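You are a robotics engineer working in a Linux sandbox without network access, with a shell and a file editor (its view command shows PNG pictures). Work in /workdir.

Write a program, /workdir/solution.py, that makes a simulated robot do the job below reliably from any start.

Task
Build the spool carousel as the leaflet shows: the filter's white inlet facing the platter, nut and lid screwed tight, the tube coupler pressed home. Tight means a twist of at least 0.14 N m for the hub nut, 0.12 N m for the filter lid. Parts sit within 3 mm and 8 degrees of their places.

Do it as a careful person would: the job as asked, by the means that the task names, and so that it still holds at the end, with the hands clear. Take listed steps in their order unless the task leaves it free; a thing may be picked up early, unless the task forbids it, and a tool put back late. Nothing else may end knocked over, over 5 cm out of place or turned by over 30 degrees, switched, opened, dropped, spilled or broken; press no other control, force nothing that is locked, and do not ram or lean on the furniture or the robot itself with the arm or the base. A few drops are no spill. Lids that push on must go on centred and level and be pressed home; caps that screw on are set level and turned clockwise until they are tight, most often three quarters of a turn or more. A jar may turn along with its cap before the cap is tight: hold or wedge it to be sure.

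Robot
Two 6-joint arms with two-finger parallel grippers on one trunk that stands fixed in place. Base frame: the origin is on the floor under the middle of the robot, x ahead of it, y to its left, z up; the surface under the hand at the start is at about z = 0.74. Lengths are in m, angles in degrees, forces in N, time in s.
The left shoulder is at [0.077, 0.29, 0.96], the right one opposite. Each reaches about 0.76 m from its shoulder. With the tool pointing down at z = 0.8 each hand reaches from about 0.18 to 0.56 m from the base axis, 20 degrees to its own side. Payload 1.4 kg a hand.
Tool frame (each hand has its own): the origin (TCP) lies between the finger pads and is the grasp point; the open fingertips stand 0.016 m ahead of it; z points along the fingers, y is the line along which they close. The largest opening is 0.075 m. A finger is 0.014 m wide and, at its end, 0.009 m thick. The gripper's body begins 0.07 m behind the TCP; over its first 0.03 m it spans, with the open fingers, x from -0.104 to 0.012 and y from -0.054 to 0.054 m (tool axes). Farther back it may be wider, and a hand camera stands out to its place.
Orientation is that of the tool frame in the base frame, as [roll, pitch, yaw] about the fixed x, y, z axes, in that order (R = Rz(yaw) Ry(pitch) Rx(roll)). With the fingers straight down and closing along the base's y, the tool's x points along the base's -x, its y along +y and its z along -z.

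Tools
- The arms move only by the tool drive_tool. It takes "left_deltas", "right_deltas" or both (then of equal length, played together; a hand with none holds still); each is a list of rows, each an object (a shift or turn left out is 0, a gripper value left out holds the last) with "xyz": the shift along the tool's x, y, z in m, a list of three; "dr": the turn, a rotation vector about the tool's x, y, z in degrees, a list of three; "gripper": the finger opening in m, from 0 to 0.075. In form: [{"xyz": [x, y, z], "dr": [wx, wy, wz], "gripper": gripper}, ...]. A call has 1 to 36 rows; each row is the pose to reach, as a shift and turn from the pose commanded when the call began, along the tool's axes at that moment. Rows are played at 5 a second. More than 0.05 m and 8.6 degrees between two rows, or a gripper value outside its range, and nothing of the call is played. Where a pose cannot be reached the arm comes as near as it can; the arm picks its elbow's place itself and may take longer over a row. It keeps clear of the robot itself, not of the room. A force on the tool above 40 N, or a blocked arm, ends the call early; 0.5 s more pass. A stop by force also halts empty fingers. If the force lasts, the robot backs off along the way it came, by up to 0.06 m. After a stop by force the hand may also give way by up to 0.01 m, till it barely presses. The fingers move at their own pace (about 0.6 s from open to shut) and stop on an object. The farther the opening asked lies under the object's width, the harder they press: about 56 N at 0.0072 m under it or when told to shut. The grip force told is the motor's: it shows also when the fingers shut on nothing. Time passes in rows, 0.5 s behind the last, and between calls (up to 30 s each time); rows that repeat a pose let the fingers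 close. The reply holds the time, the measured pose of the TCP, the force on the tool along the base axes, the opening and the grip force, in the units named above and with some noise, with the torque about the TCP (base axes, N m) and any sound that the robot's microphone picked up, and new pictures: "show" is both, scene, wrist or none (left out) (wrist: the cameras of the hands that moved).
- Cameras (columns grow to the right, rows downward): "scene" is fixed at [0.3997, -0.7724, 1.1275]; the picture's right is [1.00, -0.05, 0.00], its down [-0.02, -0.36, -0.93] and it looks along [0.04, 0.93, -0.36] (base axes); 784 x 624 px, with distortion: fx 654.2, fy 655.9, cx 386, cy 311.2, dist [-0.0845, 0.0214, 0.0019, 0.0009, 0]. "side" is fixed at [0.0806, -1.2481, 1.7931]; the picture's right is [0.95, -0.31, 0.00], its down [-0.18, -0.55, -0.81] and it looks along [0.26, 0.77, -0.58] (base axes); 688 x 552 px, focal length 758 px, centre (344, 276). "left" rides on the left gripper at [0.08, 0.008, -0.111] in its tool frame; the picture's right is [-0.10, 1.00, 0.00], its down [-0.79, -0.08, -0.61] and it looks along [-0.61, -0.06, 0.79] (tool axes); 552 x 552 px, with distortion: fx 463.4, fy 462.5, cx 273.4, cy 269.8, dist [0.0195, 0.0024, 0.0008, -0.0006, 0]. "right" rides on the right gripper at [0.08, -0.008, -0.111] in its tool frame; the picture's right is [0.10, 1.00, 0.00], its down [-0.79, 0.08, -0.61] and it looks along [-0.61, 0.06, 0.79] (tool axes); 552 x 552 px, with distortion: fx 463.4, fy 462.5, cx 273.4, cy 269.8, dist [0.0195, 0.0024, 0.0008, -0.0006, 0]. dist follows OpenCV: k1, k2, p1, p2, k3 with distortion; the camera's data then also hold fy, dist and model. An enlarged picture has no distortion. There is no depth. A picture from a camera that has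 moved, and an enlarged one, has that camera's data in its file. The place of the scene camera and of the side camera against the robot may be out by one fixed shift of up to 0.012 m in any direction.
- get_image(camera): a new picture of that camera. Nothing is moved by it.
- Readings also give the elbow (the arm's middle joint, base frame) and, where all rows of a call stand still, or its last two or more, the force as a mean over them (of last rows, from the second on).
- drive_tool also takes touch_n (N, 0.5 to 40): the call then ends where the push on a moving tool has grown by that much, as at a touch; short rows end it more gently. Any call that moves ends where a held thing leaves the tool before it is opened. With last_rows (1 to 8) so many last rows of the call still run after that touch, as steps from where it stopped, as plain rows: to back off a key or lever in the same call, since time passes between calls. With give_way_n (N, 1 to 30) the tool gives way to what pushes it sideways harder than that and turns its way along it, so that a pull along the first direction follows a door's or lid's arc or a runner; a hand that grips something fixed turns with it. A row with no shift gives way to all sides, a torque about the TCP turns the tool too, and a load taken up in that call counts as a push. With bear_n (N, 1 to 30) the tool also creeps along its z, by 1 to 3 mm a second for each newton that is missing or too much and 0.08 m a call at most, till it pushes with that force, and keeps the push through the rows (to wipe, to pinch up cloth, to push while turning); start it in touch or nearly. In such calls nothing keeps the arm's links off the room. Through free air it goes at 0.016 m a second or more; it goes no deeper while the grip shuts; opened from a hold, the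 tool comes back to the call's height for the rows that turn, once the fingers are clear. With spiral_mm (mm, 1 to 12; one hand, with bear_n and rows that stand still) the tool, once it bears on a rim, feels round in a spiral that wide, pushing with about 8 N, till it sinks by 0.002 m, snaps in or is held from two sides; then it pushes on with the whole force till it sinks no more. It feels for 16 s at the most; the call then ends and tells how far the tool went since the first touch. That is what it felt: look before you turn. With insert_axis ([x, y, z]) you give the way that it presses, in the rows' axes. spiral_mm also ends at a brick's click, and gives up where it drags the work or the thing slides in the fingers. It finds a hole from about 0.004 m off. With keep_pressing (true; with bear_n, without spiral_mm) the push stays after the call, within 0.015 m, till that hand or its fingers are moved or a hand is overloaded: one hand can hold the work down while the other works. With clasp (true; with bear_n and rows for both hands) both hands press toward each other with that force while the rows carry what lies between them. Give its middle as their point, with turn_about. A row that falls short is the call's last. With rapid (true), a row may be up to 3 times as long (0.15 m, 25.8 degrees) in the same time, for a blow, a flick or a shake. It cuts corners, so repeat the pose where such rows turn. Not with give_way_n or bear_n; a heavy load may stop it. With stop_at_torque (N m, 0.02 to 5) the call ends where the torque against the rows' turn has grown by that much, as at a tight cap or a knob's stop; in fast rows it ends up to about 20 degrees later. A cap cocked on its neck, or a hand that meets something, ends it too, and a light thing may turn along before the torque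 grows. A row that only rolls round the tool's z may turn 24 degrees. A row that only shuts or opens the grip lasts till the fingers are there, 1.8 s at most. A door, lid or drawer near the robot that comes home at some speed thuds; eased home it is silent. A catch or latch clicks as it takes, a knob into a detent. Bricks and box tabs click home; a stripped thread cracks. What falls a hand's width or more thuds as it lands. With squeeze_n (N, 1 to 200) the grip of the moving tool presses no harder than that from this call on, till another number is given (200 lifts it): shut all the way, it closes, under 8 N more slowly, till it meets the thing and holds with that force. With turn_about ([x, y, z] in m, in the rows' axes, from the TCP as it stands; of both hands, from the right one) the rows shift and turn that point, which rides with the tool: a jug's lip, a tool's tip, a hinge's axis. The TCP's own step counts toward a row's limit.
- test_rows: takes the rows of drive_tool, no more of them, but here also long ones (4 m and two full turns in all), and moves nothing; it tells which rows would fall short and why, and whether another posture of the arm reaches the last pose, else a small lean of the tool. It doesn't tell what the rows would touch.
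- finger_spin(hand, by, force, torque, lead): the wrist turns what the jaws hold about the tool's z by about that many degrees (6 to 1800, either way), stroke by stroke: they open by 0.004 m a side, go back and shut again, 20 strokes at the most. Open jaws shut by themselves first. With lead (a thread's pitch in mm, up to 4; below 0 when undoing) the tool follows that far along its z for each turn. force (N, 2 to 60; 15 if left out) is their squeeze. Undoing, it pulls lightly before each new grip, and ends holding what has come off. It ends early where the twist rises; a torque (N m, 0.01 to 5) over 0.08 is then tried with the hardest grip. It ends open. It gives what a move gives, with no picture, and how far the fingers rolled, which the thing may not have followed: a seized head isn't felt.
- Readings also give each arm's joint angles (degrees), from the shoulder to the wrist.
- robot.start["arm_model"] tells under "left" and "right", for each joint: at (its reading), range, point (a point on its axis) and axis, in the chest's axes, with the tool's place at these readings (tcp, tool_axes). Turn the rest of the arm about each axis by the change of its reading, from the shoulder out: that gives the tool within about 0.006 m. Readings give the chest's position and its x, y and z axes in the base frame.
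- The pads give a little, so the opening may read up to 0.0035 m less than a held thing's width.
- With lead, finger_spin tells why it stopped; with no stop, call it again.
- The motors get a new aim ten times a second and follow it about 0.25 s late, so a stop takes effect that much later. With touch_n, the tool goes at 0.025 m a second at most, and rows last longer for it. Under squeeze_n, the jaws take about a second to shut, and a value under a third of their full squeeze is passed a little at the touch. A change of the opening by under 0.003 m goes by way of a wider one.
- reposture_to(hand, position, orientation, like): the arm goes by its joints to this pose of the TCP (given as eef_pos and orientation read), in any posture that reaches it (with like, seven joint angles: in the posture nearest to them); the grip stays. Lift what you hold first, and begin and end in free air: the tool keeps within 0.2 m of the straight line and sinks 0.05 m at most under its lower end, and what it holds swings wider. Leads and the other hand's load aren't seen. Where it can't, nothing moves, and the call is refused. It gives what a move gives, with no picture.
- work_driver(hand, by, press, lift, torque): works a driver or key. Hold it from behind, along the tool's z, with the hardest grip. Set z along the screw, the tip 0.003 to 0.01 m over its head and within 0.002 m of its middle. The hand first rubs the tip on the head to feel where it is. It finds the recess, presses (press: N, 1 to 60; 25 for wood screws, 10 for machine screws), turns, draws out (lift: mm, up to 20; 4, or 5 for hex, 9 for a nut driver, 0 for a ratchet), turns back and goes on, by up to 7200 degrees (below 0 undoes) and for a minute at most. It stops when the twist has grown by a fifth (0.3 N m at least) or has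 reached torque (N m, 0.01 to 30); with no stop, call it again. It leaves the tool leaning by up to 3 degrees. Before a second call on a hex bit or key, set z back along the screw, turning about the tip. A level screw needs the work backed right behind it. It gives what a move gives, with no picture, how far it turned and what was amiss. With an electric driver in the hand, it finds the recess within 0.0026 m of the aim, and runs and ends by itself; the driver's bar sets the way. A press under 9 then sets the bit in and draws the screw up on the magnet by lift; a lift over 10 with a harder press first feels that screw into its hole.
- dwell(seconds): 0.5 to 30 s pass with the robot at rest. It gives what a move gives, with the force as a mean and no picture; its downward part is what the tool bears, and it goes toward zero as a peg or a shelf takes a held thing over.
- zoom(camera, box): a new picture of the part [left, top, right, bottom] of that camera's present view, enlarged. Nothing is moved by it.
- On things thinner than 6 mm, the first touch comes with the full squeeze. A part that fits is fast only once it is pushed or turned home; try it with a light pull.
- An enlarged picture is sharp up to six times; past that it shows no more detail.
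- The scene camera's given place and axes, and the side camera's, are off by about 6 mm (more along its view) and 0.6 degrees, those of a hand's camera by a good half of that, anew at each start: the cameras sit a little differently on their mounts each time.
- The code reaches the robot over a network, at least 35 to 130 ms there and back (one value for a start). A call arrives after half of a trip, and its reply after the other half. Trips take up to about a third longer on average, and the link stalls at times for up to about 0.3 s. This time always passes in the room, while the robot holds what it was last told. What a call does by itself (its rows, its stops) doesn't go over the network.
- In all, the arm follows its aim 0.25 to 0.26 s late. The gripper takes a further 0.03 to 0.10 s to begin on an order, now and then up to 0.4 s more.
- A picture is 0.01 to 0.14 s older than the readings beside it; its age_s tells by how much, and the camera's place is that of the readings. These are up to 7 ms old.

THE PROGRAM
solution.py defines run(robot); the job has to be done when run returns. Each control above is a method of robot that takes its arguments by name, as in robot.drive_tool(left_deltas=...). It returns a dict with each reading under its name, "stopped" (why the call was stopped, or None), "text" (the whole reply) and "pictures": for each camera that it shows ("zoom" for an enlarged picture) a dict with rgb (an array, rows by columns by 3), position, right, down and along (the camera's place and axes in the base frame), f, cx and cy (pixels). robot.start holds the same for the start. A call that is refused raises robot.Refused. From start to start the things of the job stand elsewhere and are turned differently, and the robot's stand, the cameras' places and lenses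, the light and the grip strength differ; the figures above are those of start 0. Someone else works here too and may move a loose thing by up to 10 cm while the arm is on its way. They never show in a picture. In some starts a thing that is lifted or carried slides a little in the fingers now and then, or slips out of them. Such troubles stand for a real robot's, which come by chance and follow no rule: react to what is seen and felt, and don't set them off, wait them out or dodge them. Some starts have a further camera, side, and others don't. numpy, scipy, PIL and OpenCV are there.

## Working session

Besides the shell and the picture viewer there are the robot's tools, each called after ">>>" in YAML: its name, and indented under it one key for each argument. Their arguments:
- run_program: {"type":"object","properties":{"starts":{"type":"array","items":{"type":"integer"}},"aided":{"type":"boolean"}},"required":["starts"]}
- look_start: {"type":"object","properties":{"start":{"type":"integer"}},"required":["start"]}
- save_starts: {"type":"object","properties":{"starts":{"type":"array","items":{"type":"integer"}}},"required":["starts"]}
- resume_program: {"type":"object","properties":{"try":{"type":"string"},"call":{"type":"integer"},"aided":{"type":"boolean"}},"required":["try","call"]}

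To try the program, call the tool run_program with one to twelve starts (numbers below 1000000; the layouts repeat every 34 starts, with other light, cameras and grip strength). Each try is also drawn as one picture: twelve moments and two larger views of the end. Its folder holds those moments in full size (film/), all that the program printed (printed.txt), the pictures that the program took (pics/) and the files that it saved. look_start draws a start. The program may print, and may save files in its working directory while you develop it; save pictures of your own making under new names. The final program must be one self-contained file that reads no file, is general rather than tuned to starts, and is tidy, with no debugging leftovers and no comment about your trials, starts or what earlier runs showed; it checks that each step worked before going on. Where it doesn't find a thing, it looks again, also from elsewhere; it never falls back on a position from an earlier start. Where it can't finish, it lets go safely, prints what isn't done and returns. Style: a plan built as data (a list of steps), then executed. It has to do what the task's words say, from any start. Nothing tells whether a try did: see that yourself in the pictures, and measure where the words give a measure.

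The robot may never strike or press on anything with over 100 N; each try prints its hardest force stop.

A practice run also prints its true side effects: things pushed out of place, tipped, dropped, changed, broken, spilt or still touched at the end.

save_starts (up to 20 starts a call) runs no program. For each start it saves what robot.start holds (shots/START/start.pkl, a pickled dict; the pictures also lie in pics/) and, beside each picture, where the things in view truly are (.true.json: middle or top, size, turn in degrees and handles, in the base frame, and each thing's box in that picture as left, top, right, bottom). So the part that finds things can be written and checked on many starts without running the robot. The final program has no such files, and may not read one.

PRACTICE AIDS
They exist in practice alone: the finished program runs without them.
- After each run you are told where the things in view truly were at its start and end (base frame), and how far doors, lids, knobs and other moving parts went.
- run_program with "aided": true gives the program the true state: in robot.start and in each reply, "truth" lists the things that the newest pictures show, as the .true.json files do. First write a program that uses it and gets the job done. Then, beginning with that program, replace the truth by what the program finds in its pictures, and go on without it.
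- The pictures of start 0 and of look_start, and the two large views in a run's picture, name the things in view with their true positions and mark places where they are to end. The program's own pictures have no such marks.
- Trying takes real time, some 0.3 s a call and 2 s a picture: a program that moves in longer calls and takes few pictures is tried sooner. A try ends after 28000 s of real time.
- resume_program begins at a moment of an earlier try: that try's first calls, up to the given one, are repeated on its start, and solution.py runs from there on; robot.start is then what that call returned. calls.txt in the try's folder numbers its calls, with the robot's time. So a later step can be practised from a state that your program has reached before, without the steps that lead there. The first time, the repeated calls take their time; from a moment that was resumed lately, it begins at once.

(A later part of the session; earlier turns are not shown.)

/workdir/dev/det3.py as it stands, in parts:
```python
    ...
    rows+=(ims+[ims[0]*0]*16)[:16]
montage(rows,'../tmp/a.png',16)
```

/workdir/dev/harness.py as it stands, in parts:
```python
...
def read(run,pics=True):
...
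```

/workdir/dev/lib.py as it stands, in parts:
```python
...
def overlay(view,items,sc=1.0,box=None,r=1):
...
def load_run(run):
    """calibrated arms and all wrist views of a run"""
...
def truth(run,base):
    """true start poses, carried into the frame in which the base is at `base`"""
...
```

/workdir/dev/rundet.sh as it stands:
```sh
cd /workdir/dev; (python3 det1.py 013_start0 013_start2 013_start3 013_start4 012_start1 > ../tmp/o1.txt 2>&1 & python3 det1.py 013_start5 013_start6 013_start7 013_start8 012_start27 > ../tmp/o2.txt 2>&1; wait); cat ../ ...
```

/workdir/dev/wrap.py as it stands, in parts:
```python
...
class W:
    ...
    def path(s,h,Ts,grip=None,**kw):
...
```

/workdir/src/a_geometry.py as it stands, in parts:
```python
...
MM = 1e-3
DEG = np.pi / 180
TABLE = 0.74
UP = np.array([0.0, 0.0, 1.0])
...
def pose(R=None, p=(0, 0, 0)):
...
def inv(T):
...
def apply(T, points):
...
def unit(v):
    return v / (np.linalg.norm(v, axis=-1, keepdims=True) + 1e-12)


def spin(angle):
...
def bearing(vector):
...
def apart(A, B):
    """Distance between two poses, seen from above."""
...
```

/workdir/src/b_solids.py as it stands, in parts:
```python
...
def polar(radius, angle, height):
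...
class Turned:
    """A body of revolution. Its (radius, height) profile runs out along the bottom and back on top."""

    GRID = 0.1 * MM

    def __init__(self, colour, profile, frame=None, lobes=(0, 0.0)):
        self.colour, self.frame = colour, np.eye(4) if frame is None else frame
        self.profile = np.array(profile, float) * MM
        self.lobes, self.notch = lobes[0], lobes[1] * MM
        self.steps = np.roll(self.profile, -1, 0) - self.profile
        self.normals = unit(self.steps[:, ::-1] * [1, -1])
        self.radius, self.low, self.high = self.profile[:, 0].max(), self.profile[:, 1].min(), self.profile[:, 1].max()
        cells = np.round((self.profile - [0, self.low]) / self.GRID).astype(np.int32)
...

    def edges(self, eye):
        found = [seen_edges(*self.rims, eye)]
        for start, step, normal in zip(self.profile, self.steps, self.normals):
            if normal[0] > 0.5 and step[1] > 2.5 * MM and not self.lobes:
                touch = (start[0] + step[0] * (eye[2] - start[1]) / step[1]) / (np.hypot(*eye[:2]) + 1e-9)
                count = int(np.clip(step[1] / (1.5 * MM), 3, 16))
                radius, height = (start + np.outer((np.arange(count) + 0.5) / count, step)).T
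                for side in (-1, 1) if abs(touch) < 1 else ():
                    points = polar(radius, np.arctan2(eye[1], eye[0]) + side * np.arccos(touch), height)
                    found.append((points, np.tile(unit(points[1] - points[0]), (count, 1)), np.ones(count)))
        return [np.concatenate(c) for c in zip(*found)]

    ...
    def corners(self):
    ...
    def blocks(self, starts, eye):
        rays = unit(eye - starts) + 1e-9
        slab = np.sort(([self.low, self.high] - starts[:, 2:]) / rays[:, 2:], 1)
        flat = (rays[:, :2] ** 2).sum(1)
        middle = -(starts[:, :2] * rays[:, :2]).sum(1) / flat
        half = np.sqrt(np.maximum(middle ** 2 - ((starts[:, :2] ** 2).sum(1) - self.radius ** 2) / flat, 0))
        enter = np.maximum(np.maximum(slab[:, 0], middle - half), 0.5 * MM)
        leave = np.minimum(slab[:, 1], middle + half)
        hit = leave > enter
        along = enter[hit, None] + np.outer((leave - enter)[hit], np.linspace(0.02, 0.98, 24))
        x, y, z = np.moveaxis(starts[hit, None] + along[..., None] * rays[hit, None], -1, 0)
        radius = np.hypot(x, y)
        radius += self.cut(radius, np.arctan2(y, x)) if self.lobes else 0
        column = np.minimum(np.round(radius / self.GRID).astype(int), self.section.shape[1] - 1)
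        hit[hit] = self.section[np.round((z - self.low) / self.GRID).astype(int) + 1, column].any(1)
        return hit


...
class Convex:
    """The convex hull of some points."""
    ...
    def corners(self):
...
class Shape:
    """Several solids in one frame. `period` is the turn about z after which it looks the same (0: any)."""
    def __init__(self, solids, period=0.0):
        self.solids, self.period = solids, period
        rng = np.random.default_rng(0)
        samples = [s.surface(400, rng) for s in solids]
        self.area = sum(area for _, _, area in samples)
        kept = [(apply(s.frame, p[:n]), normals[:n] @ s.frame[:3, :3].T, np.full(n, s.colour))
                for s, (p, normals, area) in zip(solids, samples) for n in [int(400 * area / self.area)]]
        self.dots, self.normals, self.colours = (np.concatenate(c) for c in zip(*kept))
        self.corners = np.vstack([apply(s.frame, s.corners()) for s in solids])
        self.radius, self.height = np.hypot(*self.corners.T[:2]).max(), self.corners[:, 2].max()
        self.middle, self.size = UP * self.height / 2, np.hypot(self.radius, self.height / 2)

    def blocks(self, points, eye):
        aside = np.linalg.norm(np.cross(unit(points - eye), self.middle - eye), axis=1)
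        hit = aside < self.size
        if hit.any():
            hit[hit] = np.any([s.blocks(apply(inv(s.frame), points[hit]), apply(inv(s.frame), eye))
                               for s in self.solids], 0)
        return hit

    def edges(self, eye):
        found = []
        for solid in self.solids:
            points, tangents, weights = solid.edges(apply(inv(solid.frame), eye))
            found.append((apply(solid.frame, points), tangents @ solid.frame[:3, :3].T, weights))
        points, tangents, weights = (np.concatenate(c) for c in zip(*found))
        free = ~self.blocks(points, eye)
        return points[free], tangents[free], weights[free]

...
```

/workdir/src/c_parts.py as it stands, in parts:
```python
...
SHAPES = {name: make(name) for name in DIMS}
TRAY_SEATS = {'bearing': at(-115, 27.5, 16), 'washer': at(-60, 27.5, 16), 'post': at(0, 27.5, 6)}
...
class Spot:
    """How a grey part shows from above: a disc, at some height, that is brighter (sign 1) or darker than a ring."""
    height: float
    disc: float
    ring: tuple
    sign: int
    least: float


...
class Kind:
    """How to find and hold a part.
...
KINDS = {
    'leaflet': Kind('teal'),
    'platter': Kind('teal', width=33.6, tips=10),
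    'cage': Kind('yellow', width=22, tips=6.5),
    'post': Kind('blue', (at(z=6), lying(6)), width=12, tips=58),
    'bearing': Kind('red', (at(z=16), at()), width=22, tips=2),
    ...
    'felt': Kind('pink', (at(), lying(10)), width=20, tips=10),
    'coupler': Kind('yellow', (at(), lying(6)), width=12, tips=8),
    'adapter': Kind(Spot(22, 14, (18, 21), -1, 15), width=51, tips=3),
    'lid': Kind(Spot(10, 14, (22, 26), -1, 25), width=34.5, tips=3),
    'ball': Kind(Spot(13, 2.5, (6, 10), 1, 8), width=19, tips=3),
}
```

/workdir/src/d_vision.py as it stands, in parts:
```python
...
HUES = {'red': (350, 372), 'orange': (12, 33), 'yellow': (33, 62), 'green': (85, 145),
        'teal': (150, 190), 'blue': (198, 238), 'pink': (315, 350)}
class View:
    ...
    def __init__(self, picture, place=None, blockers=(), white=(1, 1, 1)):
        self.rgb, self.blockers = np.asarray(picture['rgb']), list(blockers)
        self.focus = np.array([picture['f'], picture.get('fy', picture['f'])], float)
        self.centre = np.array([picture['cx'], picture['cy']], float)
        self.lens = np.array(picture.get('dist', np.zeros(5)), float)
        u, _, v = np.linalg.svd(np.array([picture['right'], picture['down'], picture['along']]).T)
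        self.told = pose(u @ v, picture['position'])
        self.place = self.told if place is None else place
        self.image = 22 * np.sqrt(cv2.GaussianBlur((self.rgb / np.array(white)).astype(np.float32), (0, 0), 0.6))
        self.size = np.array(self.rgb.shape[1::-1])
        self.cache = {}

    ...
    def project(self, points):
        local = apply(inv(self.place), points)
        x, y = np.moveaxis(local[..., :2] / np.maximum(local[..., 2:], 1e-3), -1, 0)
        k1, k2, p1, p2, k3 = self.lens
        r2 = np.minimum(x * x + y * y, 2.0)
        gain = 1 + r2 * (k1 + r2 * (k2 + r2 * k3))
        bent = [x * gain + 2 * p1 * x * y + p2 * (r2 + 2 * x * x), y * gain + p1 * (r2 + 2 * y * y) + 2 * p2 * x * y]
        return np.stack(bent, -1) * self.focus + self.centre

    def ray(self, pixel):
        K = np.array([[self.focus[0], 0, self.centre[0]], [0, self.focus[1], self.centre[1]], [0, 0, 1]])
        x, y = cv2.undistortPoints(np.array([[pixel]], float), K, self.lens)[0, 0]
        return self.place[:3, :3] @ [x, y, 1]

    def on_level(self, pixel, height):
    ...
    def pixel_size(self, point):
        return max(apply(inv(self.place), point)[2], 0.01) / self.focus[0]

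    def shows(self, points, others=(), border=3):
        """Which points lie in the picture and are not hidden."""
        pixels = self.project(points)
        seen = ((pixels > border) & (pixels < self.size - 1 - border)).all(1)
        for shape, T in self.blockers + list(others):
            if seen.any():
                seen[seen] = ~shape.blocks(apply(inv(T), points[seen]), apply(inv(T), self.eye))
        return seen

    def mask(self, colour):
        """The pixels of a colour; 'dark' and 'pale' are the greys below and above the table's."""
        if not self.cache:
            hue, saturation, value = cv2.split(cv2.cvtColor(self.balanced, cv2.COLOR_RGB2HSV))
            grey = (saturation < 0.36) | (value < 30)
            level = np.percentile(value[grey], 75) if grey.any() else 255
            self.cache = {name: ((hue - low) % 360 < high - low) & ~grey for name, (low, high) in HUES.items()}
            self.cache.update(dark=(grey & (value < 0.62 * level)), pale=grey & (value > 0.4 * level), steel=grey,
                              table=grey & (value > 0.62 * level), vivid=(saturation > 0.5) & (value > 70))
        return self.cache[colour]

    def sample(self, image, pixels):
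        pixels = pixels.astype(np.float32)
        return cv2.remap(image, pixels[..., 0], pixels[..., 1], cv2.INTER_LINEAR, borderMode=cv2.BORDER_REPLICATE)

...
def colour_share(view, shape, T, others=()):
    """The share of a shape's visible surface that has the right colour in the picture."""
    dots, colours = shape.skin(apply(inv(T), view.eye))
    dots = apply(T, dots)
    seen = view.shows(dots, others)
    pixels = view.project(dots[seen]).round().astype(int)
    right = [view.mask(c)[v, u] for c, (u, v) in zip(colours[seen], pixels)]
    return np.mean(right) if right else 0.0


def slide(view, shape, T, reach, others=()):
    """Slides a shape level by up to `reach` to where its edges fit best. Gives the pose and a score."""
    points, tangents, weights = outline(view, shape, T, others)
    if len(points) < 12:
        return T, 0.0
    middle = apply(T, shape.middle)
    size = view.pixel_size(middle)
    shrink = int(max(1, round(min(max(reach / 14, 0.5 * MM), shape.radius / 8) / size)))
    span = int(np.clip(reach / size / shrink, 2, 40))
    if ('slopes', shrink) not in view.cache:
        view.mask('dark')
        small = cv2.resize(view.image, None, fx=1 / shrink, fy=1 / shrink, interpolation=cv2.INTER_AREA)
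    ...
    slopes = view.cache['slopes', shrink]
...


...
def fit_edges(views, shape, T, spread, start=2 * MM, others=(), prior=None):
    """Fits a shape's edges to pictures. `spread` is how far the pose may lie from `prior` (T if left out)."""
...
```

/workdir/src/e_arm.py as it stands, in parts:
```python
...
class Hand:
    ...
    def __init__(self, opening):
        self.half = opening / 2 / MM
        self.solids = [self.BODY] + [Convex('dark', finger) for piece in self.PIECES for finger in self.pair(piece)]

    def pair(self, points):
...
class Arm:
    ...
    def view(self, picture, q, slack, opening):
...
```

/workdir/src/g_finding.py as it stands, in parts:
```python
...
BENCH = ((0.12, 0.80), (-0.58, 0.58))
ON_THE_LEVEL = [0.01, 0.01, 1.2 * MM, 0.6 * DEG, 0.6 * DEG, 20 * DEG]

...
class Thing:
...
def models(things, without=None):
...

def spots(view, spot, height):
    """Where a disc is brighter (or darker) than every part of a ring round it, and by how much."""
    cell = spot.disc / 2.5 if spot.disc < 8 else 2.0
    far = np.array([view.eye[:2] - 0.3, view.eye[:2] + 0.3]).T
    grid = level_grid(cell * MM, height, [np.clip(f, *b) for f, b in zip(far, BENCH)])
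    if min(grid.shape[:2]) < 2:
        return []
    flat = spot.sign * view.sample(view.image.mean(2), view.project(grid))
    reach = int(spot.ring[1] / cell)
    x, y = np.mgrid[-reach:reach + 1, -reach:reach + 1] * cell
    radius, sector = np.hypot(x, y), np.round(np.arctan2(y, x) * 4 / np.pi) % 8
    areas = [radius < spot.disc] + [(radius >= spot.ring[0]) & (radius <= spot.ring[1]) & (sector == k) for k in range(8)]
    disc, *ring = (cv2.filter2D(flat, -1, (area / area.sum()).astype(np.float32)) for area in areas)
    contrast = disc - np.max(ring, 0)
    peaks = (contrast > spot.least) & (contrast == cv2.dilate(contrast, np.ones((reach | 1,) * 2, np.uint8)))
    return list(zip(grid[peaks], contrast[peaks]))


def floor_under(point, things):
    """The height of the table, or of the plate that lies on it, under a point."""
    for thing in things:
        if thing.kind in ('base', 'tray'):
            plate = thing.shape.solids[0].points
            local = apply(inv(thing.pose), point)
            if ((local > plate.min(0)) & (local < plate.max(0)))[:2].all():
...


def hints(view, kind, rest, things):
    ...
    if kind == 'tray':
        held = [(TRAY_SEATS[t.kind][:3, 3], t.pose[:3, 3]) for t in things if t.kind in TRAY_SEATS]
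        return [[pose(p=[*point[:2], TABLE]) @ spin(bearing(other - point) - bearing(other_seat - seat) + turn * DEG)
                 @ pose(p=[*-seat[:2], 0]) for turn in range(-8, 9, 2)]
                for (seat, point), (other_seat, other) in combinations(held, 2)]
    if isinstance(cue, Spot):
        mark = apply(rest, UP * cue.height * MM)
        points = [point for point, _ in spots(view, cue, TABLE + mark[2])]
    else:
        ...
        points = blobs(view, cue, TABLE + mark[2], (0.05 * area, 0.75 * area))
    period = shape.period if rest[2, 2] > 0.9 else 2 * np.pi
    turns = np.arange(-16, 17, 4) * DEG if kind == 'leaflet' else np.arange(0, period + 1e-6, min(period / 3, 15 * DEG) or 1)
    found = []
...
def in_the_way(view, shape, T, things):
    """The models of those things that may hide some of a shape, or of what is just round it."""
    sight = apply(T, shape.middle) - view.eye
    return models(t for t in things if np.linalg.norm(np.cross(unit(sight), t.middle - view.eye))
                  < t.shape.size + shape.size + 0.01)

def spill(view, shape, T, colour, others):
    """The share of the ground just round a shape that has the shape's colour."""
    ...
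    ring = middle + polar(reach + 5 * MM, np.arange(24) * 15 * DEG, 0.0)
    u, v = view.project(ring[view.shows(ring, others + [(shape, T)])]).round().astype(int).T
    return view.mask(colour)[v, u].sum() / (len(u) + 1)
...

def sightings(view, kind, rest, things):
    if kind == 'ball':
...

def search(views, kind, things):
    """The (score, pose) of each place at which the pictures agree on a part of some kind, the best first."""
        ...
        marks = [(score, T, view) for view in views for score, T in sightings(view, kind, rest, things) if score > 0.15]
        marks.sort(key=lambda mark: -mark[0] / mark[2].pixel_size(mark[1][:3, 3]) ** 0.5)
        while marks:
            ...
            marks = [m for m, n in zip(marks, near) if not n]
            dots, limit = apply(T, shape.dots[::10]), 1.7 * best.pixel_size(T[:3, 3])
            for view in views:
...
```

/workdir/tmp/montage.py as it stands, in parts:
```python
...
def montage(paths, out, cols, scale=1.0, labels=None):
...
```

View /workdir/tmp/a.png

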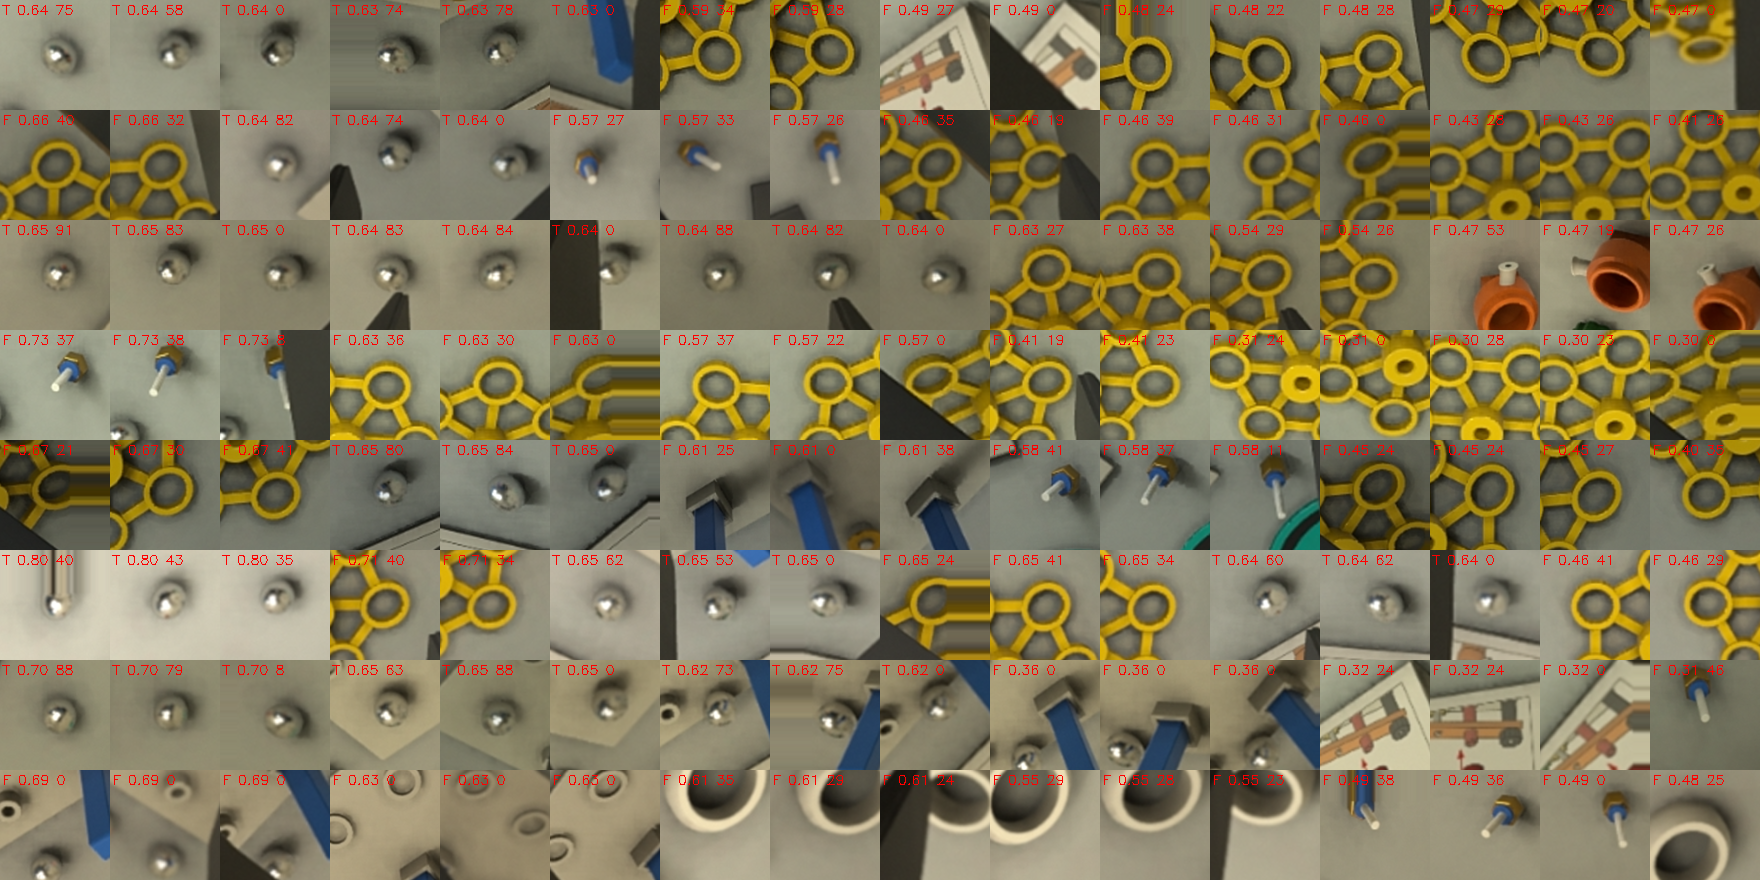

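```bash
cd /workdir && python3 - <<'E'
p=open('src/b_solids.py').read()
a=p.index("    def blocks(self, points, eye):\n        aside");b=p.index("    def edges(self, eye):\n        found = []\n        for solid in self.solids")
p=p[:a]+'''    def blocks(self, points, eye):
        rays, centres = unit(points - eye), self.centres - eye
        near = (centres ** 2).sum(1)[:, None] - (centres @ rays.T) ** 2 < self.sizes[:, None] ** 2
        hit = np.zeros(len(points), bool)
        for i in np.flatnonzero(near.any(1)):
            test, into = near[i] & ~hit, self.inverses[i]
            hit[test] = self.solids[i].blocks(apply(into, points[test]), apply(into, eye))
        return hit

'''+p[b:]
p=p.replace("""        self.corners = np.vstack([apply(s.frame, s.corners()) for s in solids])
""","""        corners = [apply(s.frame, s.corners()) for s in solids]
        self.corners, self.inverses = np.vstack(corners), [inv(s.frame) for s in solids]
        self.centres = np.array([(c.min(0) + c.max(0)) / 2 for c in corners])
        self.sizes = np.array([np.linalg.norm(c - m, axis=1).max() + 0.1 * MM for c, m in zip(corners, self.centres)])
""")
p=p.replace("""        for solid in self.solids:
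            points, tangents, weights = solid.edges(apply(inv(solid.frame), eye))""","""        for solid, into in zip(self.solids, self.inverses):
            points, tangents, weights = solid.edges(apply(into, eye))""")
p=p.replace("""    GRID = 0.1 * MM
""","""    GRID, STATIONS = 0.1 * MM, np.linspace(0.02, 0.98, 24)
""").replace("np.outer((leave - enter)[hit], np.linspace(0.02, 0.98, 24))","(leave - enter)[hit, None] * self.STATIONS")
p=p.replace("x, y, z = np.moveaxis(starts[hit, None] + along[..., None] * rays[hit, None], -1, 0)","x, y, z = starts[hit].T[..., None] + along * rays[hit].T[..., None]")
p=p.replace("radius = np.hypot(x, y)\n","radius = np.sqrt(x * x + y * y)\n")
open('src/b_solids.py','w').write(p)
p=open('src/a_geometry.py').read()
p=p.replace("    return v / (np.linalg.norm(v, axis=-1, keepdims=True) + 1e-12)","    return v / (np.sqrt(np.einsum('...i,...i', v, v))[..., None] + 1e-12)")
open('src/a_geometry.py','w').write(p)
p=open('src/d_vision.py').read()
p=p.replace("""        local = apply(inv(self.place), points)
        x, y = np.moveaxis(local[..., :2] / np.maximum(local[..., 2:], 1e-3), -1, 0)
""","""        local = (points - self.eye) @ self.place[:3, :3]
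        x, y = (local[..., k] / np.maximum(local[..., 2], 1e-3) for k in (0, 1))
""")
p=p.replace("""                seen[seen] = ~shape.blocks(apply(inv(T), points[seen]), apply(inv(T), self.eye))""","""                seen[seen] = ~shape.blocks((points[seen] - T[:3, 3]) @ T[:3, :3], (self.eye - T[:3, 3]) @ T[:3, :3])""")
p=p.replace("max(apply(inv(self.place), point)[2], 0.01)","max((point - self.eye) @ self.place[:3, 2], 0.01)")
p=p.replace("""    def ray(self, pixel):
        K = np.array([[self.focus[0], 0, self.centre[0]], [0, self.focus[1], self.centre[1]], [0, 0, 1]])
        x, y = cv2.undistortPoints(np.array([[pixel]], float), K, self.lens)[0, 0]""","""    def ray(self, pixel):
        x, y = cv2.undistortPoints(np.array([[pixel]], float), self.matrix, self.lens)[0, 0]""")
p=p.replace("""        self.lens = np.array(picture""","""        self.matrix = np.r_[np.c_[np.diag(self.focus), self.centre], [UP]]
        self.lens = np.array(picture""")
p=p.replace("""    def sample(self, image, pixels):""","""    def share(self, colour, points, others=()):
        \"\"\"The share of those points that the picture shows which have some colour.\"\"\"
        u, v = self.project(points[self.shows(points, others)]).round().astype(int).T
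        return self.mask(colour)[v, u].sum() / (len(u) + 1)

    def sample(self, image, pixels):""")
a=p.index("    pixels = view.project(dots[seen]).round()");b=p.index("def slide")
p=p[:a]+'''    (u, v), colours = view.project(dots[seen]).round().astype(int).T, colours[seen]
    return sum(view.mask(c)[v, u][colours == c].sum() for c in set(colours)) / (len(u) + 1)


'''+p[b:]
open('src/d_vision.py','w').write(p)
p=open('src/e_arm.py').read()
p=p.replace("""        self.solids = [self.BODY] + [Convex('dark', finger) for piece in self.PIECES for finger in self.pair(piece)]
""","""        fingers = [Convex('dark', finger) for piece in self.PIECES for finger in self.pair(piece)]
        self.blocks = Shape([self.BODY] + fingers).blocks
""").replace("""
    def blocks(self, points, eye):
        return np.any([solid.blocks(points, eye) for solid in self.solids], 0)
""","")
open('src/e_arm.py','w').write(p)
p=open('src/g_finding.py').read()
a=p.index('def spots(');b=p.index('def floor_under')
p=p[:a]+'''def spots(view, spot, height):
    """Where a disc is brighter (or darker) than every part of a ring round it, and by how much."""
    cell, (x0, x1), (y0, y1) = min(spot.disc / 2, 2.5), *BENCH
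    ground = np.array([[0, cell * MM, x0], [cell * MM, 0, y0], [0, 0, height]]) - np.outer(view.eye, UP)
    onto = view.matrix @ view.place[:3, :3].T @ ground
    size = int((y1 - y0) / MM / cell), int((x1 - x0) / MM / cell)
    inner, outer = (cv2.warpPerspective(pick(spot.sign * view.image, 2), onto, size, flags=cv2.INTER_LINEAR | cv2.WARP_INVERSE_MAP,
                                        borderValue=border) for pick, border in ((np.min, -999), (np.max, 0)))
    reach = int(spot.ring[1] / cell)
    disc = cv2.blur(inner, (int(1.7 * spot.disc / cell) | 1,) * 2)
    rough = disc - cv2.blur(outer, (2 * reach + 1,) * 2)
    rows, columns = np.nonzero((rough > spot.least / 2) & (rough == cv2.dilate(rough, np.ones((reach | 1,) * 2, np.uint8))))
    i, j = np.mgrid[-reach:reach + 1, -reach:reach + 1].reshape(2, -1)
    ring, sector = abs(np.hypot(i, j) * cell - np.mean(spot.ring)) <= np.ptp(spot.ring) / 2, np.round(np.arctan2(j, i) * 4 / np.pi) % 8
    padded = np.pad(outer, reach)
    around = [padded[rows[:, None] + reach + i[part], columns[:, None] + reach + j[part]].mean(1)
              for part in (ring & (sector == k) for k in range(8))]
    pixels = np.c_[columns, rows, np.ones(len(rows))] @ onto.T
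    return [(view.on_level(pixel[:2] / pixel[2], height), contrast)
            for pixel, contrast in zip(pixels, disc[rows, columns] - np.max(around, 0))
            if contrast > spot.least and 0 < pixel[2] < FARTHEST]


'''+p[b:]
p=p.replace("ON_THE_LEVEL =","FARTHEST = 0.55\nON_THE_LEVEL =")
a=p.index("        held = [(TRAY_SEATS");b=p.index("    if isinstance(cue, Spot):")
p=p[:a]+'''        held = [(TRAY_SEATS[t.kind][:3, 3], t.pose[:3, 3]) for t in things if t.kind in TRAY_SEATS]
        pairs = [(seat, point, bearing(other - point) - bearing(other_seat - seat))
                 for (seat, point), (other_seat, other) in combinations(held, 2)
                 if abs(np.linalg.norm((other - point)[:2]) - np.linalg.norm(other_seat - seat)) < 0.02]
        return [[pose(p=[*point[:2], TABLE]) @ spin(angle + turn * DEG) @ pose(p=[*-seat[:2], 0]) for turn in range(-8, 9, 4)]
                for seat, point, angle in pairs[:1]]
'''+p[b:]
a=p.index("    u, v = view.project(ring[view.shows(ring, others + [(shape, T)])])");b=p.index("def sightings")
p=p[:a]+'''    return view.share(colour, ring, others + [(shape, T)])


def best_guess(view, kind, guesses, things, reach=0.012):
    """The (score, pose) of the best of some guesses at a part's pose. A true find scores about 0.6."""
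    shape, cue = SHAPES[kind], KINDS[kind].cue
    others = in_the_way(view, shape, guesses[0], things)
    if cue in HUES and kind != 'leaflet' and spill(view, shape, guesses[0], cue, others) > 0.3:
        return 0.0, guesses[0]
    shares = np.array([colour_share(view, shape, T, others) for T in guesses[::4]]).repeat(4)
    tried = [slide(view, shape, T, reach, others) for T, share in zip(guesses, shares) if share > max(0.3, 0.6 * shares.max())]
    T, edges = max(tried, key=lambda pair: pair[1] * (0.5 + colour_share(view, shape, pair[0], others)), default=(guesses[0], 0.0))
    if edges > 0.3:
        T = fit_edges([view], shape, T, ON_THE_LEVEL, 3 * MM, others).pose
        edges = slide(view, shape, T, 0, others)[1]
    return edges * colour_share(view, shape, T, others), T


def glints(view, things):
    """The (score, pose) of each likely ball in a picture. From afar its outline is too faint to go by."""
    glint, found, circle = KINDS['ball'].cue, [], polar(1.0, np.arange(16) * 22.5 * DEG, 0.0)
    for point, contrast in spots(view, glint, TABLE + glint.height * MM):
        floor = floor_under(point, things)
        point = view.on_level(view.project(point), floor + glint.height * MM)
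        T = pose(p=[*point[:2], floor])
        others = in_the_way(view, SHAPES['ball'], T, things)
        if view.shows(np.r_[[point], point + 0.002 * circle], others).all() and view.share('steel', point + 0.006 * circle, others) > 0.75:
            found.append((min(contrast / 55, 1) * min(0.3 + view.share('table', point + 0.022 * circle, others), 1), T))
    return found


'''+p[p.index("def sightings"):]
p=p.replace("1.7 * best.pixel_size(T[:3, 3])","min(1.6 * best.pixel_size(T[:3, 3]), FARTHEST / best.focus[0])")
p=p.replace("""        marks.sort(key""","""        marks = [mark for mark in marks if not taken(apply(mark[1], shape.middle), things)]
        marks.sort(key""")
p=p.replace("def search(views","""def taken(point, things):
    \"\"\"Whether a loose part is already known to lie at a point.\"\"\"
    return any(np.linalg.norm((t.middle - point)[:2]) < t.shape.radius + 0.004 for t in things if KINDS.get(t.kind, Kind('')).width)


def search(views""")
p=p.replace("""    return models(t for t in things if np.linalg.norm(np.cross(unit(sight), t.middle - view.eye))
                  < t.shape.size + shape.size + 0.01)""","""    return models(t for t in things for aside in [t.middle - view.eye]
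                  if aside @ aside - (aside @ unit(sight)) ** 2 < (t.shape.size + shape.size + 0.015) ** 2)""")
open('src/g_finding.py','w').write(p)
p=open('src/c_parts.py').read()
p=p.replace("Spot(13, 2.5, (6, 10), 1, 8)","Spot(13, 2.5, (6, 10), 1, 12)")
open('src/c_parts.py','w').write(p)
E
export OMP_NUM_THREADS=1 OPENBLAS_NUM_THREADS=1; bash dev/rundet.sh
```

```text
013_start0 leaf 0.57 |0.23; plat 0.76; cage 0.39; post 0.39 |0.14L; bear 0.70 |0.10; wash 0.61; tray 0.54; hous 0.54 |0.18 [14s]; nut 0.61; felt 0.65; coup 0.50 |0.18L [6s]; adap 0.68 |0.17; lid 0.25 |0.19; ball 0.98 0.97 0.97 0.96 0.95 0.94 |0.21; wall 0.488 t 38
013_start2 leaf 0.58 |0.19 [3s]; plat 0.74; cage 0.47; post 0.56(10); bear 0.67; wash 0.57 |0.06; tray 0.54 [3s]; hous 0.61(6) |0.16 [6s]; nut 0.59; felt 0.63; coup 0.53 |0.16L [6s]; adap 0.66 |0.16; lid 0.19; ball 0.97 0.97(4) 0.97 0.95 0.85 0.81 |0.30; wall 0.488 t 29
013_start3 leaf 0.44 |0.24; plat 0.65; cage 0.74; post 0.67(9); bear 0.62; wash 0.65 |0.21; tray 0.59; hous 0.63(4) |0.20 [5s]; nut 0.64 |0.12; felt 0.64; coup 0.49 |0.23L [5s]; adap 0.57 |0.20; lid 0.72 |0.17; ball 0.98(6) 0.98 0.97 0.97(4) 0.97(5) 0.92(5) |0.30; wall 0.584 t 26
013_start4 leaf 0.53 |0.17; plat 0.78; cage 0.46; post 0.69(9) |0.26; bear 0.61 |0.06; wash 0.68 |0.31; tray 0.62; hous 0.60 |0.19 [4s]; nut 0.65; felt 0.67; coup 0.50 |0.25L [3s]; adap 0.66 |0.16; lid 0.25 |0.17; ball 0.97 0.97 0.97 0.97 0.95(4) 0.94(7) |0.22; wall 0.580 t 22
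012_start1 leaf 0.60 |0.20; plat 0.63; cage 0.72; post 0.53(7) |0.19L; bear 0.62; wash 0.65; tray 0.58; hous 0.56(12) |0.21 [3s]; nut 0.56; felt 0.66; coup 0.53 |0.15L [4s]; adap 0.60(7) |0.17; lid 0.24 |0.20; ball 0.97 0.95 0.95(4) 0.91 0.91(5) 0.91(9) |0.15; wall 0.496 t 20
013_start5 leaf 0.63 |0.22; plat 0.78; cage 0.46; post 0.70(11) |0.19; bear 0.68; wash 0.63 |0.17; tray 0.53; hous 0.62(6) |0.19 [5s]; nut 0.67; felt 0.72; coup 0.46 |0.24L [6s]; adap 0.58 |0.11; lid 0.34 |0.17; ball 0.98 0.97 0.95 0.95 0.94 0.87 |0.30; wall 0.588 t 27
013_start6 leaf 0.50 |0.20 [4s]; plat 0.73 |0.07; cage 0.52; post 0.59 |0.17; bear 0.61(4) |0.14; wash 0.59 |0.13; tray 0.55 |0.22 [3s]; hous 0.63 |0.17 [6s]; nut 0.62; felt 0.67; coup 0.55 |0.06; adap 0.59 |0.17 [3s]; lid 0.37 |0.18; ball 0.98 0.98 0.97(5) 0.97 0.97 0.97; wall 0.536 t 30
013_start7 leaf 0.56 |0.37 [3s]; plat 0.78(6); cage 0.40(5); post 0.62(10) |0.08; bear 0.72; wash 0.60; tray 0.56; hous 0.60 |0.20 [4s]; nut 0.59; felt 0.58L; coup 0.13; adap 0.64 |0.14; lid 0.25 |0.18; ball 0.97 0.95(7) 0.95(5) 0.90(5) 0.76 0.66 |0.06; wall 0.492 t 22
013_start8 leaf 0.54 |0.26 [3s]; plat 0.74(5); cage 0.39; post 0.58(9) |0.19; bear 0.59 |0.15; wash 0.67 |0.24; tray 0.55; hous 0.66 |0.21 [5s]; nut 0.69; felt 0.68(5); coup 0.58; adap 0.59 |0.11; lid 0.18; ball 0.98(5) 0.97(5) 0.97(7) 0.97(7) 0.97 0.97(6) |0.29; wall 0.596 t 23
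012_start27 leaf 0.58 |0.25 [3s]; plat 0.77(5); cage 0.40; post 0.60; bear 0.68(5); wash 0.67(6); tray 0.51; hous 0.49 |0.18 [6s]; nut 0.62; felt 0.69(4); coup 0.35 |0.08L; adap 0.58 |0.20; lid 0.24 |0.18; ball 0.98 0.97 0.97 0.97 0.97 0.95 |0.90; wall 0.440 t 22
```

```bash
cd /workdir/dev && export OMP_NUM_THREADS=1 OPENBLAS_NUM_THREADS=1; cat > det4.py <<'E'
from lib import *
import sys
ims=[]
for run,k,xy in [('013_start0','cage',None),('013_start0','post',None),('013_start0','lid',(.287,-.227)),('013_start7','coupler',(.243,-.197)),('013_start7','lid',(.405,-.16)),('012_start27','coupler',(.31,-.165))]:
    out,A,V=load_run(run);tr=truth(run,out['base']);S=[v for i,v in V.items() if i<22];things=[Thing('base',out['base'])]
    T=[T for n,T,t in tr if n==k][0] if xy is None else pose(p=[*xy,TABLE]);sh=SHAPES[k];row=[]
    for v in S:
        if v.shows(apply(T,sh.dots[::10])).mean()>.5 and v.pixel_size(T[:3,3])<1.2e-3:
            F=[f for f in sightings(v,k,KINDS[k].rests[0],things) if apart(f[1],T)<.03]
            im=overlay(v,[(sh,f[1]) for f in F],4,(apply(T,sh.middle),sh.size*1.3,220));cv2.putText(im,' '.join('%.2f'%f[0] for f in F),(2,14),0,.5,(0,0,255),1);row.append(im)
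            if k=='lid': print([round(c) for p,c in spots(v,Spot(10,14,(22,26),-1,1),TABLE+.01) if np.linalg.norm(p[:2]-T[:2,3])<.03],end=' ')
    ims+=(row+[row[0]*0]*7)[:7]
montage(ims,'../tmp/a.png',7)
E
python3 det4.py
```

```text
[18] [29] [18] [18] [22] [] 
```

View /workdir/tmp/a.png

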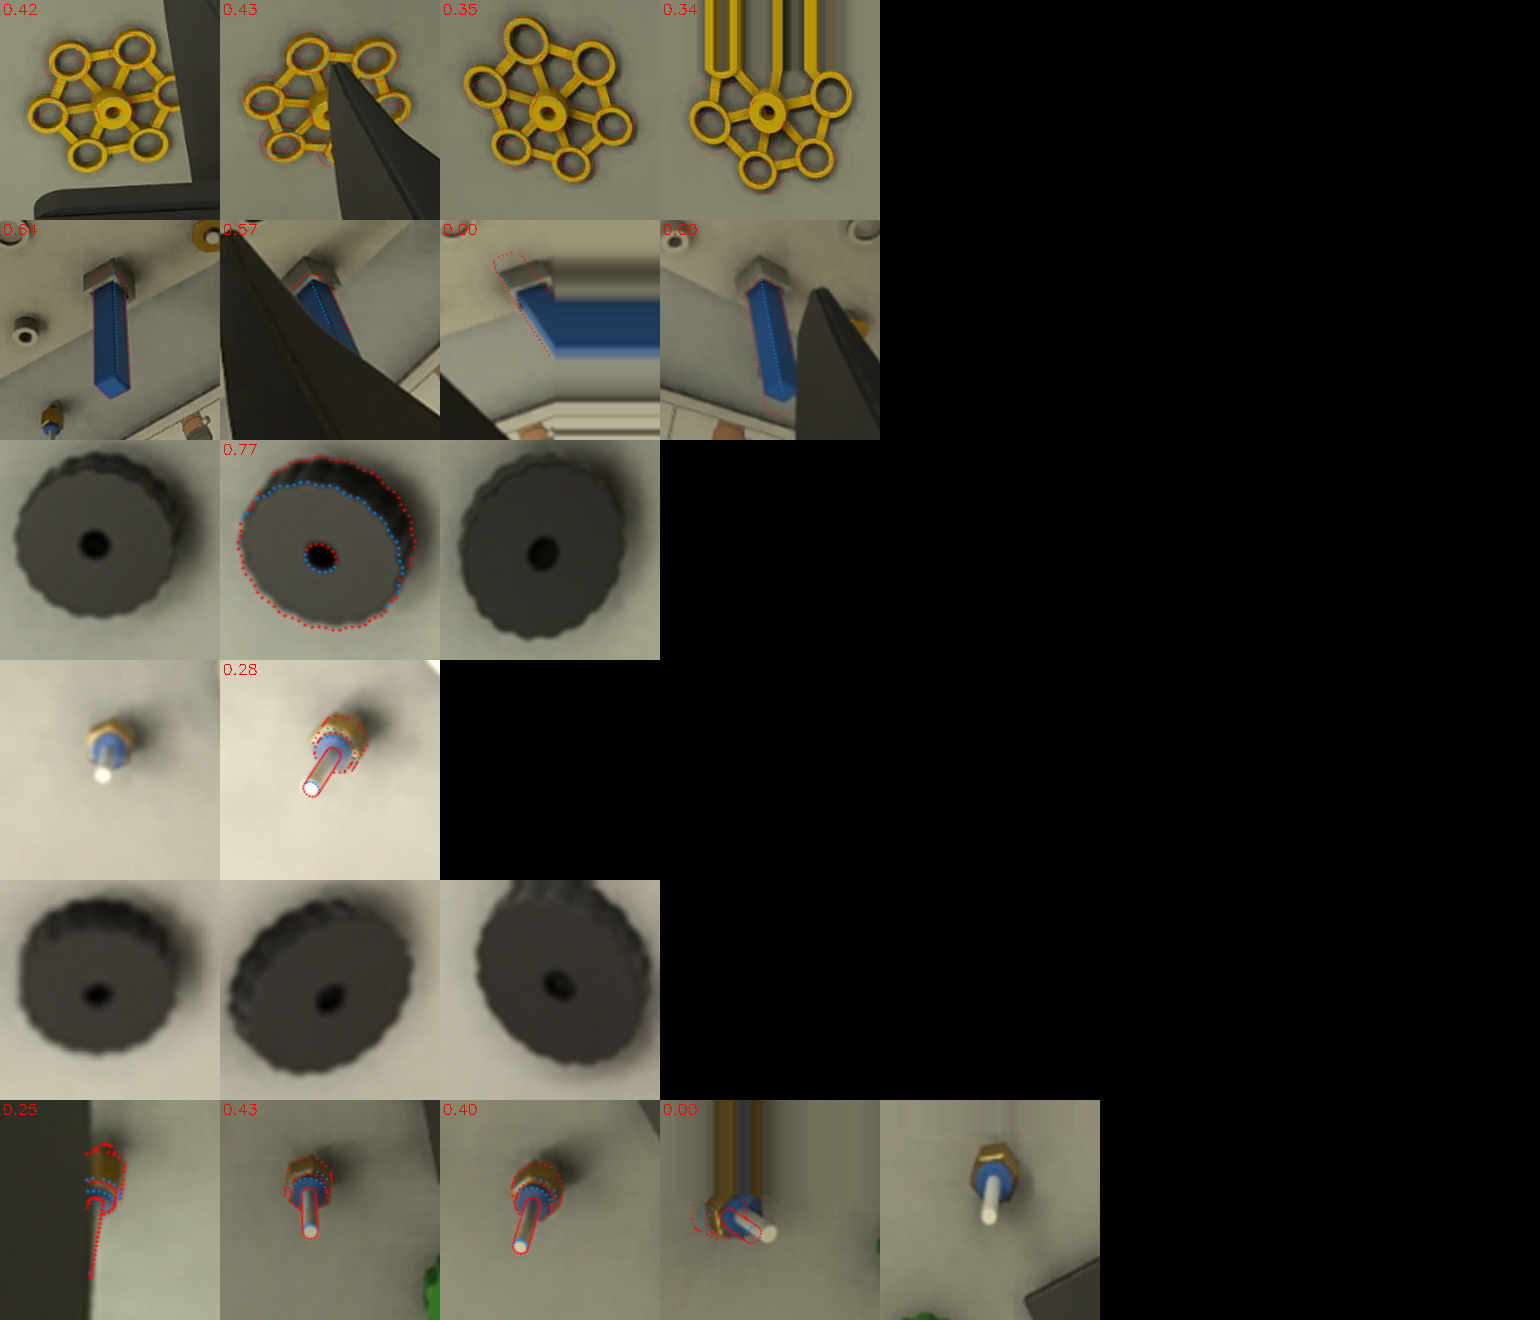

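```bash
cd /workdir && python3 - <<'E'
p=open('src/g_finding.py').read()
a=p.index("    reach = int(spot.ring[1] / cell)");b=p.index("def floor_under")
p=p[:a]+'''    reach = round(spot.ring / cell)
    ring = cv2.circle(np.zeros((2 * reach + 1,) * 2, np.uint8), (reach, reach), reach, 1)
    contrast = cv2.blur(inner, (int(1.5 * spot.disc / cell) | 1,) * 2) - cv2.dilate(cv2.blur(outer, (3, 3)), ring)
    rows, columns = np.nonzero((contrast > spot.least) & (contrast == cv2.dilate(contrast, np.ones_like(ring))))
    pixels = np.c_[columns, rows, np.ones(len(rows))] @ onto.T
    return [(view.on_level(pixel[:2] / pixel[2], height), strength)
            for pixel, strength in zip(pixels, contrast[rows, columns]) if 0 < pixel[2] < FARTHEST]


'''+p[b:]
p=p.replace("np.arange(0, period + 1e-6, min(period / 3, 15 * DEG) or 1)","np.arange(1e-6, period + 2e-6, min(period / 2, 0.006 / shape.size) or 1)")
p=p.replace("period = shape.period if rest[2, 2] > 0.9 else 2 * np.pi","period = shape.period if rest[2, 2] > 0.9 else np.pi if len(shape.solids) == 1 else 2 * np.pi")
open('src/g_finding.py','w').write(p)
p=open('src/c_parts.py').read()
p=p.replace("Spot(13, 2.5, (6, 10), 1, 12)","Spot(13, 2.5, 8, 1, 12)").replace("Spot(22, 14, (18, 21), -1, 15)","Spot(22, 13, 19.5, -1, 10)").replace("Spot(10, 14, (22, 26), -1, 25)","Spot(8, 14, 27, -1, 20)").replace("    ring: tuple","    ring: float")
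p=p.replace("'coupler': Kind('yellow'","'coupler': Kind('blue'")
open('src/c_parts.py','w').write(p)
p=open('src/d_vision.py').read()
p=p.replace("""            self.cache = {name: ((hue - low) % 360 < high - low) & ~grey for name""","""            coloured = (saturation > 0.3) & (value > 30)
            self.cache = {name: ((hue - low) % 360 < high - low) & coloured for name""")
open('src/d_vision.py','w').write(p)
E
export OMP_NUM_THREADS=1 OPENBLAS_NUM_THREADS=1; bash dev/rundet.sh; python3 -c "
import sys;sys.path.insert(0,'tmp')
from montage import montage
montage(['tmp/det_%s.png'%r for r in ['013_start0','013_start2','013_start5','013_start7','012_start1','012_start27']],'tmp/a.png',2,.75)"
```

```text
013_start0 leaf 0.57 |0.23; plat 0.77; cage 0.78; post 0.40 |0.19L; bear 0.70 |0.10; wash 0.62 |0.16; tray 0.54; hous 0.56 |0.19 [5s]; nut 0.62; felt 0.67; coup 0.52 |0.20L; adap 0.68 |0.32; lid 0.49 |0.13; ball 0.98 0.98 0.97 0.96 0.95 0.95 |0.19; wall 0.488 t 22
013_start2 leaf 0.58 |0.18; plat 0.75; cage 0.67; post 0.57(10); bear 0.68; wash 0.58 |0.06; tray 0.54; hous 0.62 |0.21 [6s]; nut 0.62; felt 0.65; coup 0.54 |0.29L [3s]; adap 0.66 |0.18; lid 0.72 |0.17; ball 0.97 0.97(4) 0.97 0.93 0.93 0.81(5) |0.17; wall 0.488 t 24
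013_start3 leaf 0.45 |0.23 [3s]; plat 0.66; cage 0.74 [3s]; post 0.61(9) |0.07; bear 0.62; wash 0.68 |0.25; tray 0.63; hous 0.65(4) |0.20 [7s]; nut 0.67(6) |0.13; felt 0.65; coup 0.52 |0.07L; adap 0.57 |0.15; lid 0.73 |0.16; ball 0.98(6) 0.98 0.97 0.97(4) 0.97(5) 0.93(5) |0.17; wall 0.584 t 27
013_start4 leaf 0.55 |0.18; plat 0.79; cage 0.72 |0.05 [3s]; post 0.70(9) |0.26; bear 0.62 |0.07; wash 0.69 |0.17; tray 0.63; hous 0.59 |0.20 [6s]; nut 0.65; felt 0.68; coup 0.52 |0.14L; adap 0.67 |0.23; lid 0.74 |0.17; ball 0.97 0.97(4) 0.97 0.97 0.97 0.94(7) |0.14; wall 0.580 t 24
012_start1 leaf 0.60 |0.22; plat 0.65; cage 0.74; post 0.54(7) |0.20; bear 0.64; wash 0.67 |0.05; tray 0.58; hous 0.56(12) |0.20 [4s]; nut 0.56; felt 0.68; coup 0.55 |0.14L; adap 0.60(7) |0.22; lid 0.73 |0.20; ball 0.97 0.95 0.95 0.91 0.91(9) 0.89(5) |0.15; wall 0.496 t 18
013_start5 leaf 0.54 |0.21; plat 0.79; cage 0.72; post 0.66(12); bear 0.68 |0.09; wash 0.64 |0.17; tray 0.53 |0.17; hous 0.63(6) |0.19 [5s]; nut 0.68; felt 0.73; coup 0.47 |0.08L; adap 0.57 |0.22; lid 0.72 |0.16; ball 0.98 0.97 0.95 0.94 0.92 0.90 |0.15; wall 0.588 t 23
013_start6 leaf 0.51 |0.20 [3s]; plat 0.74 |0.07; cage 0.79; post 0.60 |0.18; bear 0.62(4) |0.14; wash 0.62 |0.08; tray 0.57 |0.17; hous 0.63 |0.17 [6s]; nut 0.64; felt 0.69; coup 0.57; adap 0.57 |0.21; lid 0.53 |0.18; ball 0.98 0.98(5) 0.97 0.97 0.97 0.97; wall 0.536 t 25
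013_start7 leaf 0.57 |0.38 [3s]; plat 0.78(6); cage 0.76(5); post 0.63(10) |0.15; bear 0.72; wash 0.62; tray 0.50; hous 0.61 |0.20 [5s]; nut 0.60; felt 0.59L; coup 0.27; adap 0.64 |0.18; lid 0.46 |0.18; ball 0.96 0.94(5) 0.93(8) 0.87(7) 0.75 0.70; wall 0.492 t 23
013_start8 leaf 0.56 |0.25; plat 0.74(5); cage 0.72 [3s]; post 0.60(9) |0.19; bear 0.61 |0.15; wash 0.67 |0.26; tray 0.56; hous 0.65 |0.22 [5s]; nut 0.66; felt 0.71; coup 0.60; adap 0.59 |0.14; lid 0.74 |0.17; ball 0.98(5) 0.97(7) 0.97(6) 0.97 0.97(5) 0.97(6) |0.26; wall 0.596 t 23
012_start27 leaf 0.58 |0.25 [3s]; plat 0.78(5); cage 0.78; post 0.59; bear 0.67(5); wash 0.67(6); tray 0.52; hous 0.52(4) |0.19 [7s]; nut 0.64; felt 0.69; coup 0.56; adap 0.58 |0.20; lid 0.73 |0.19; ball 0.98 0.98 0.97 0.97 0.97 0.95; wall 0.440 t 22
```

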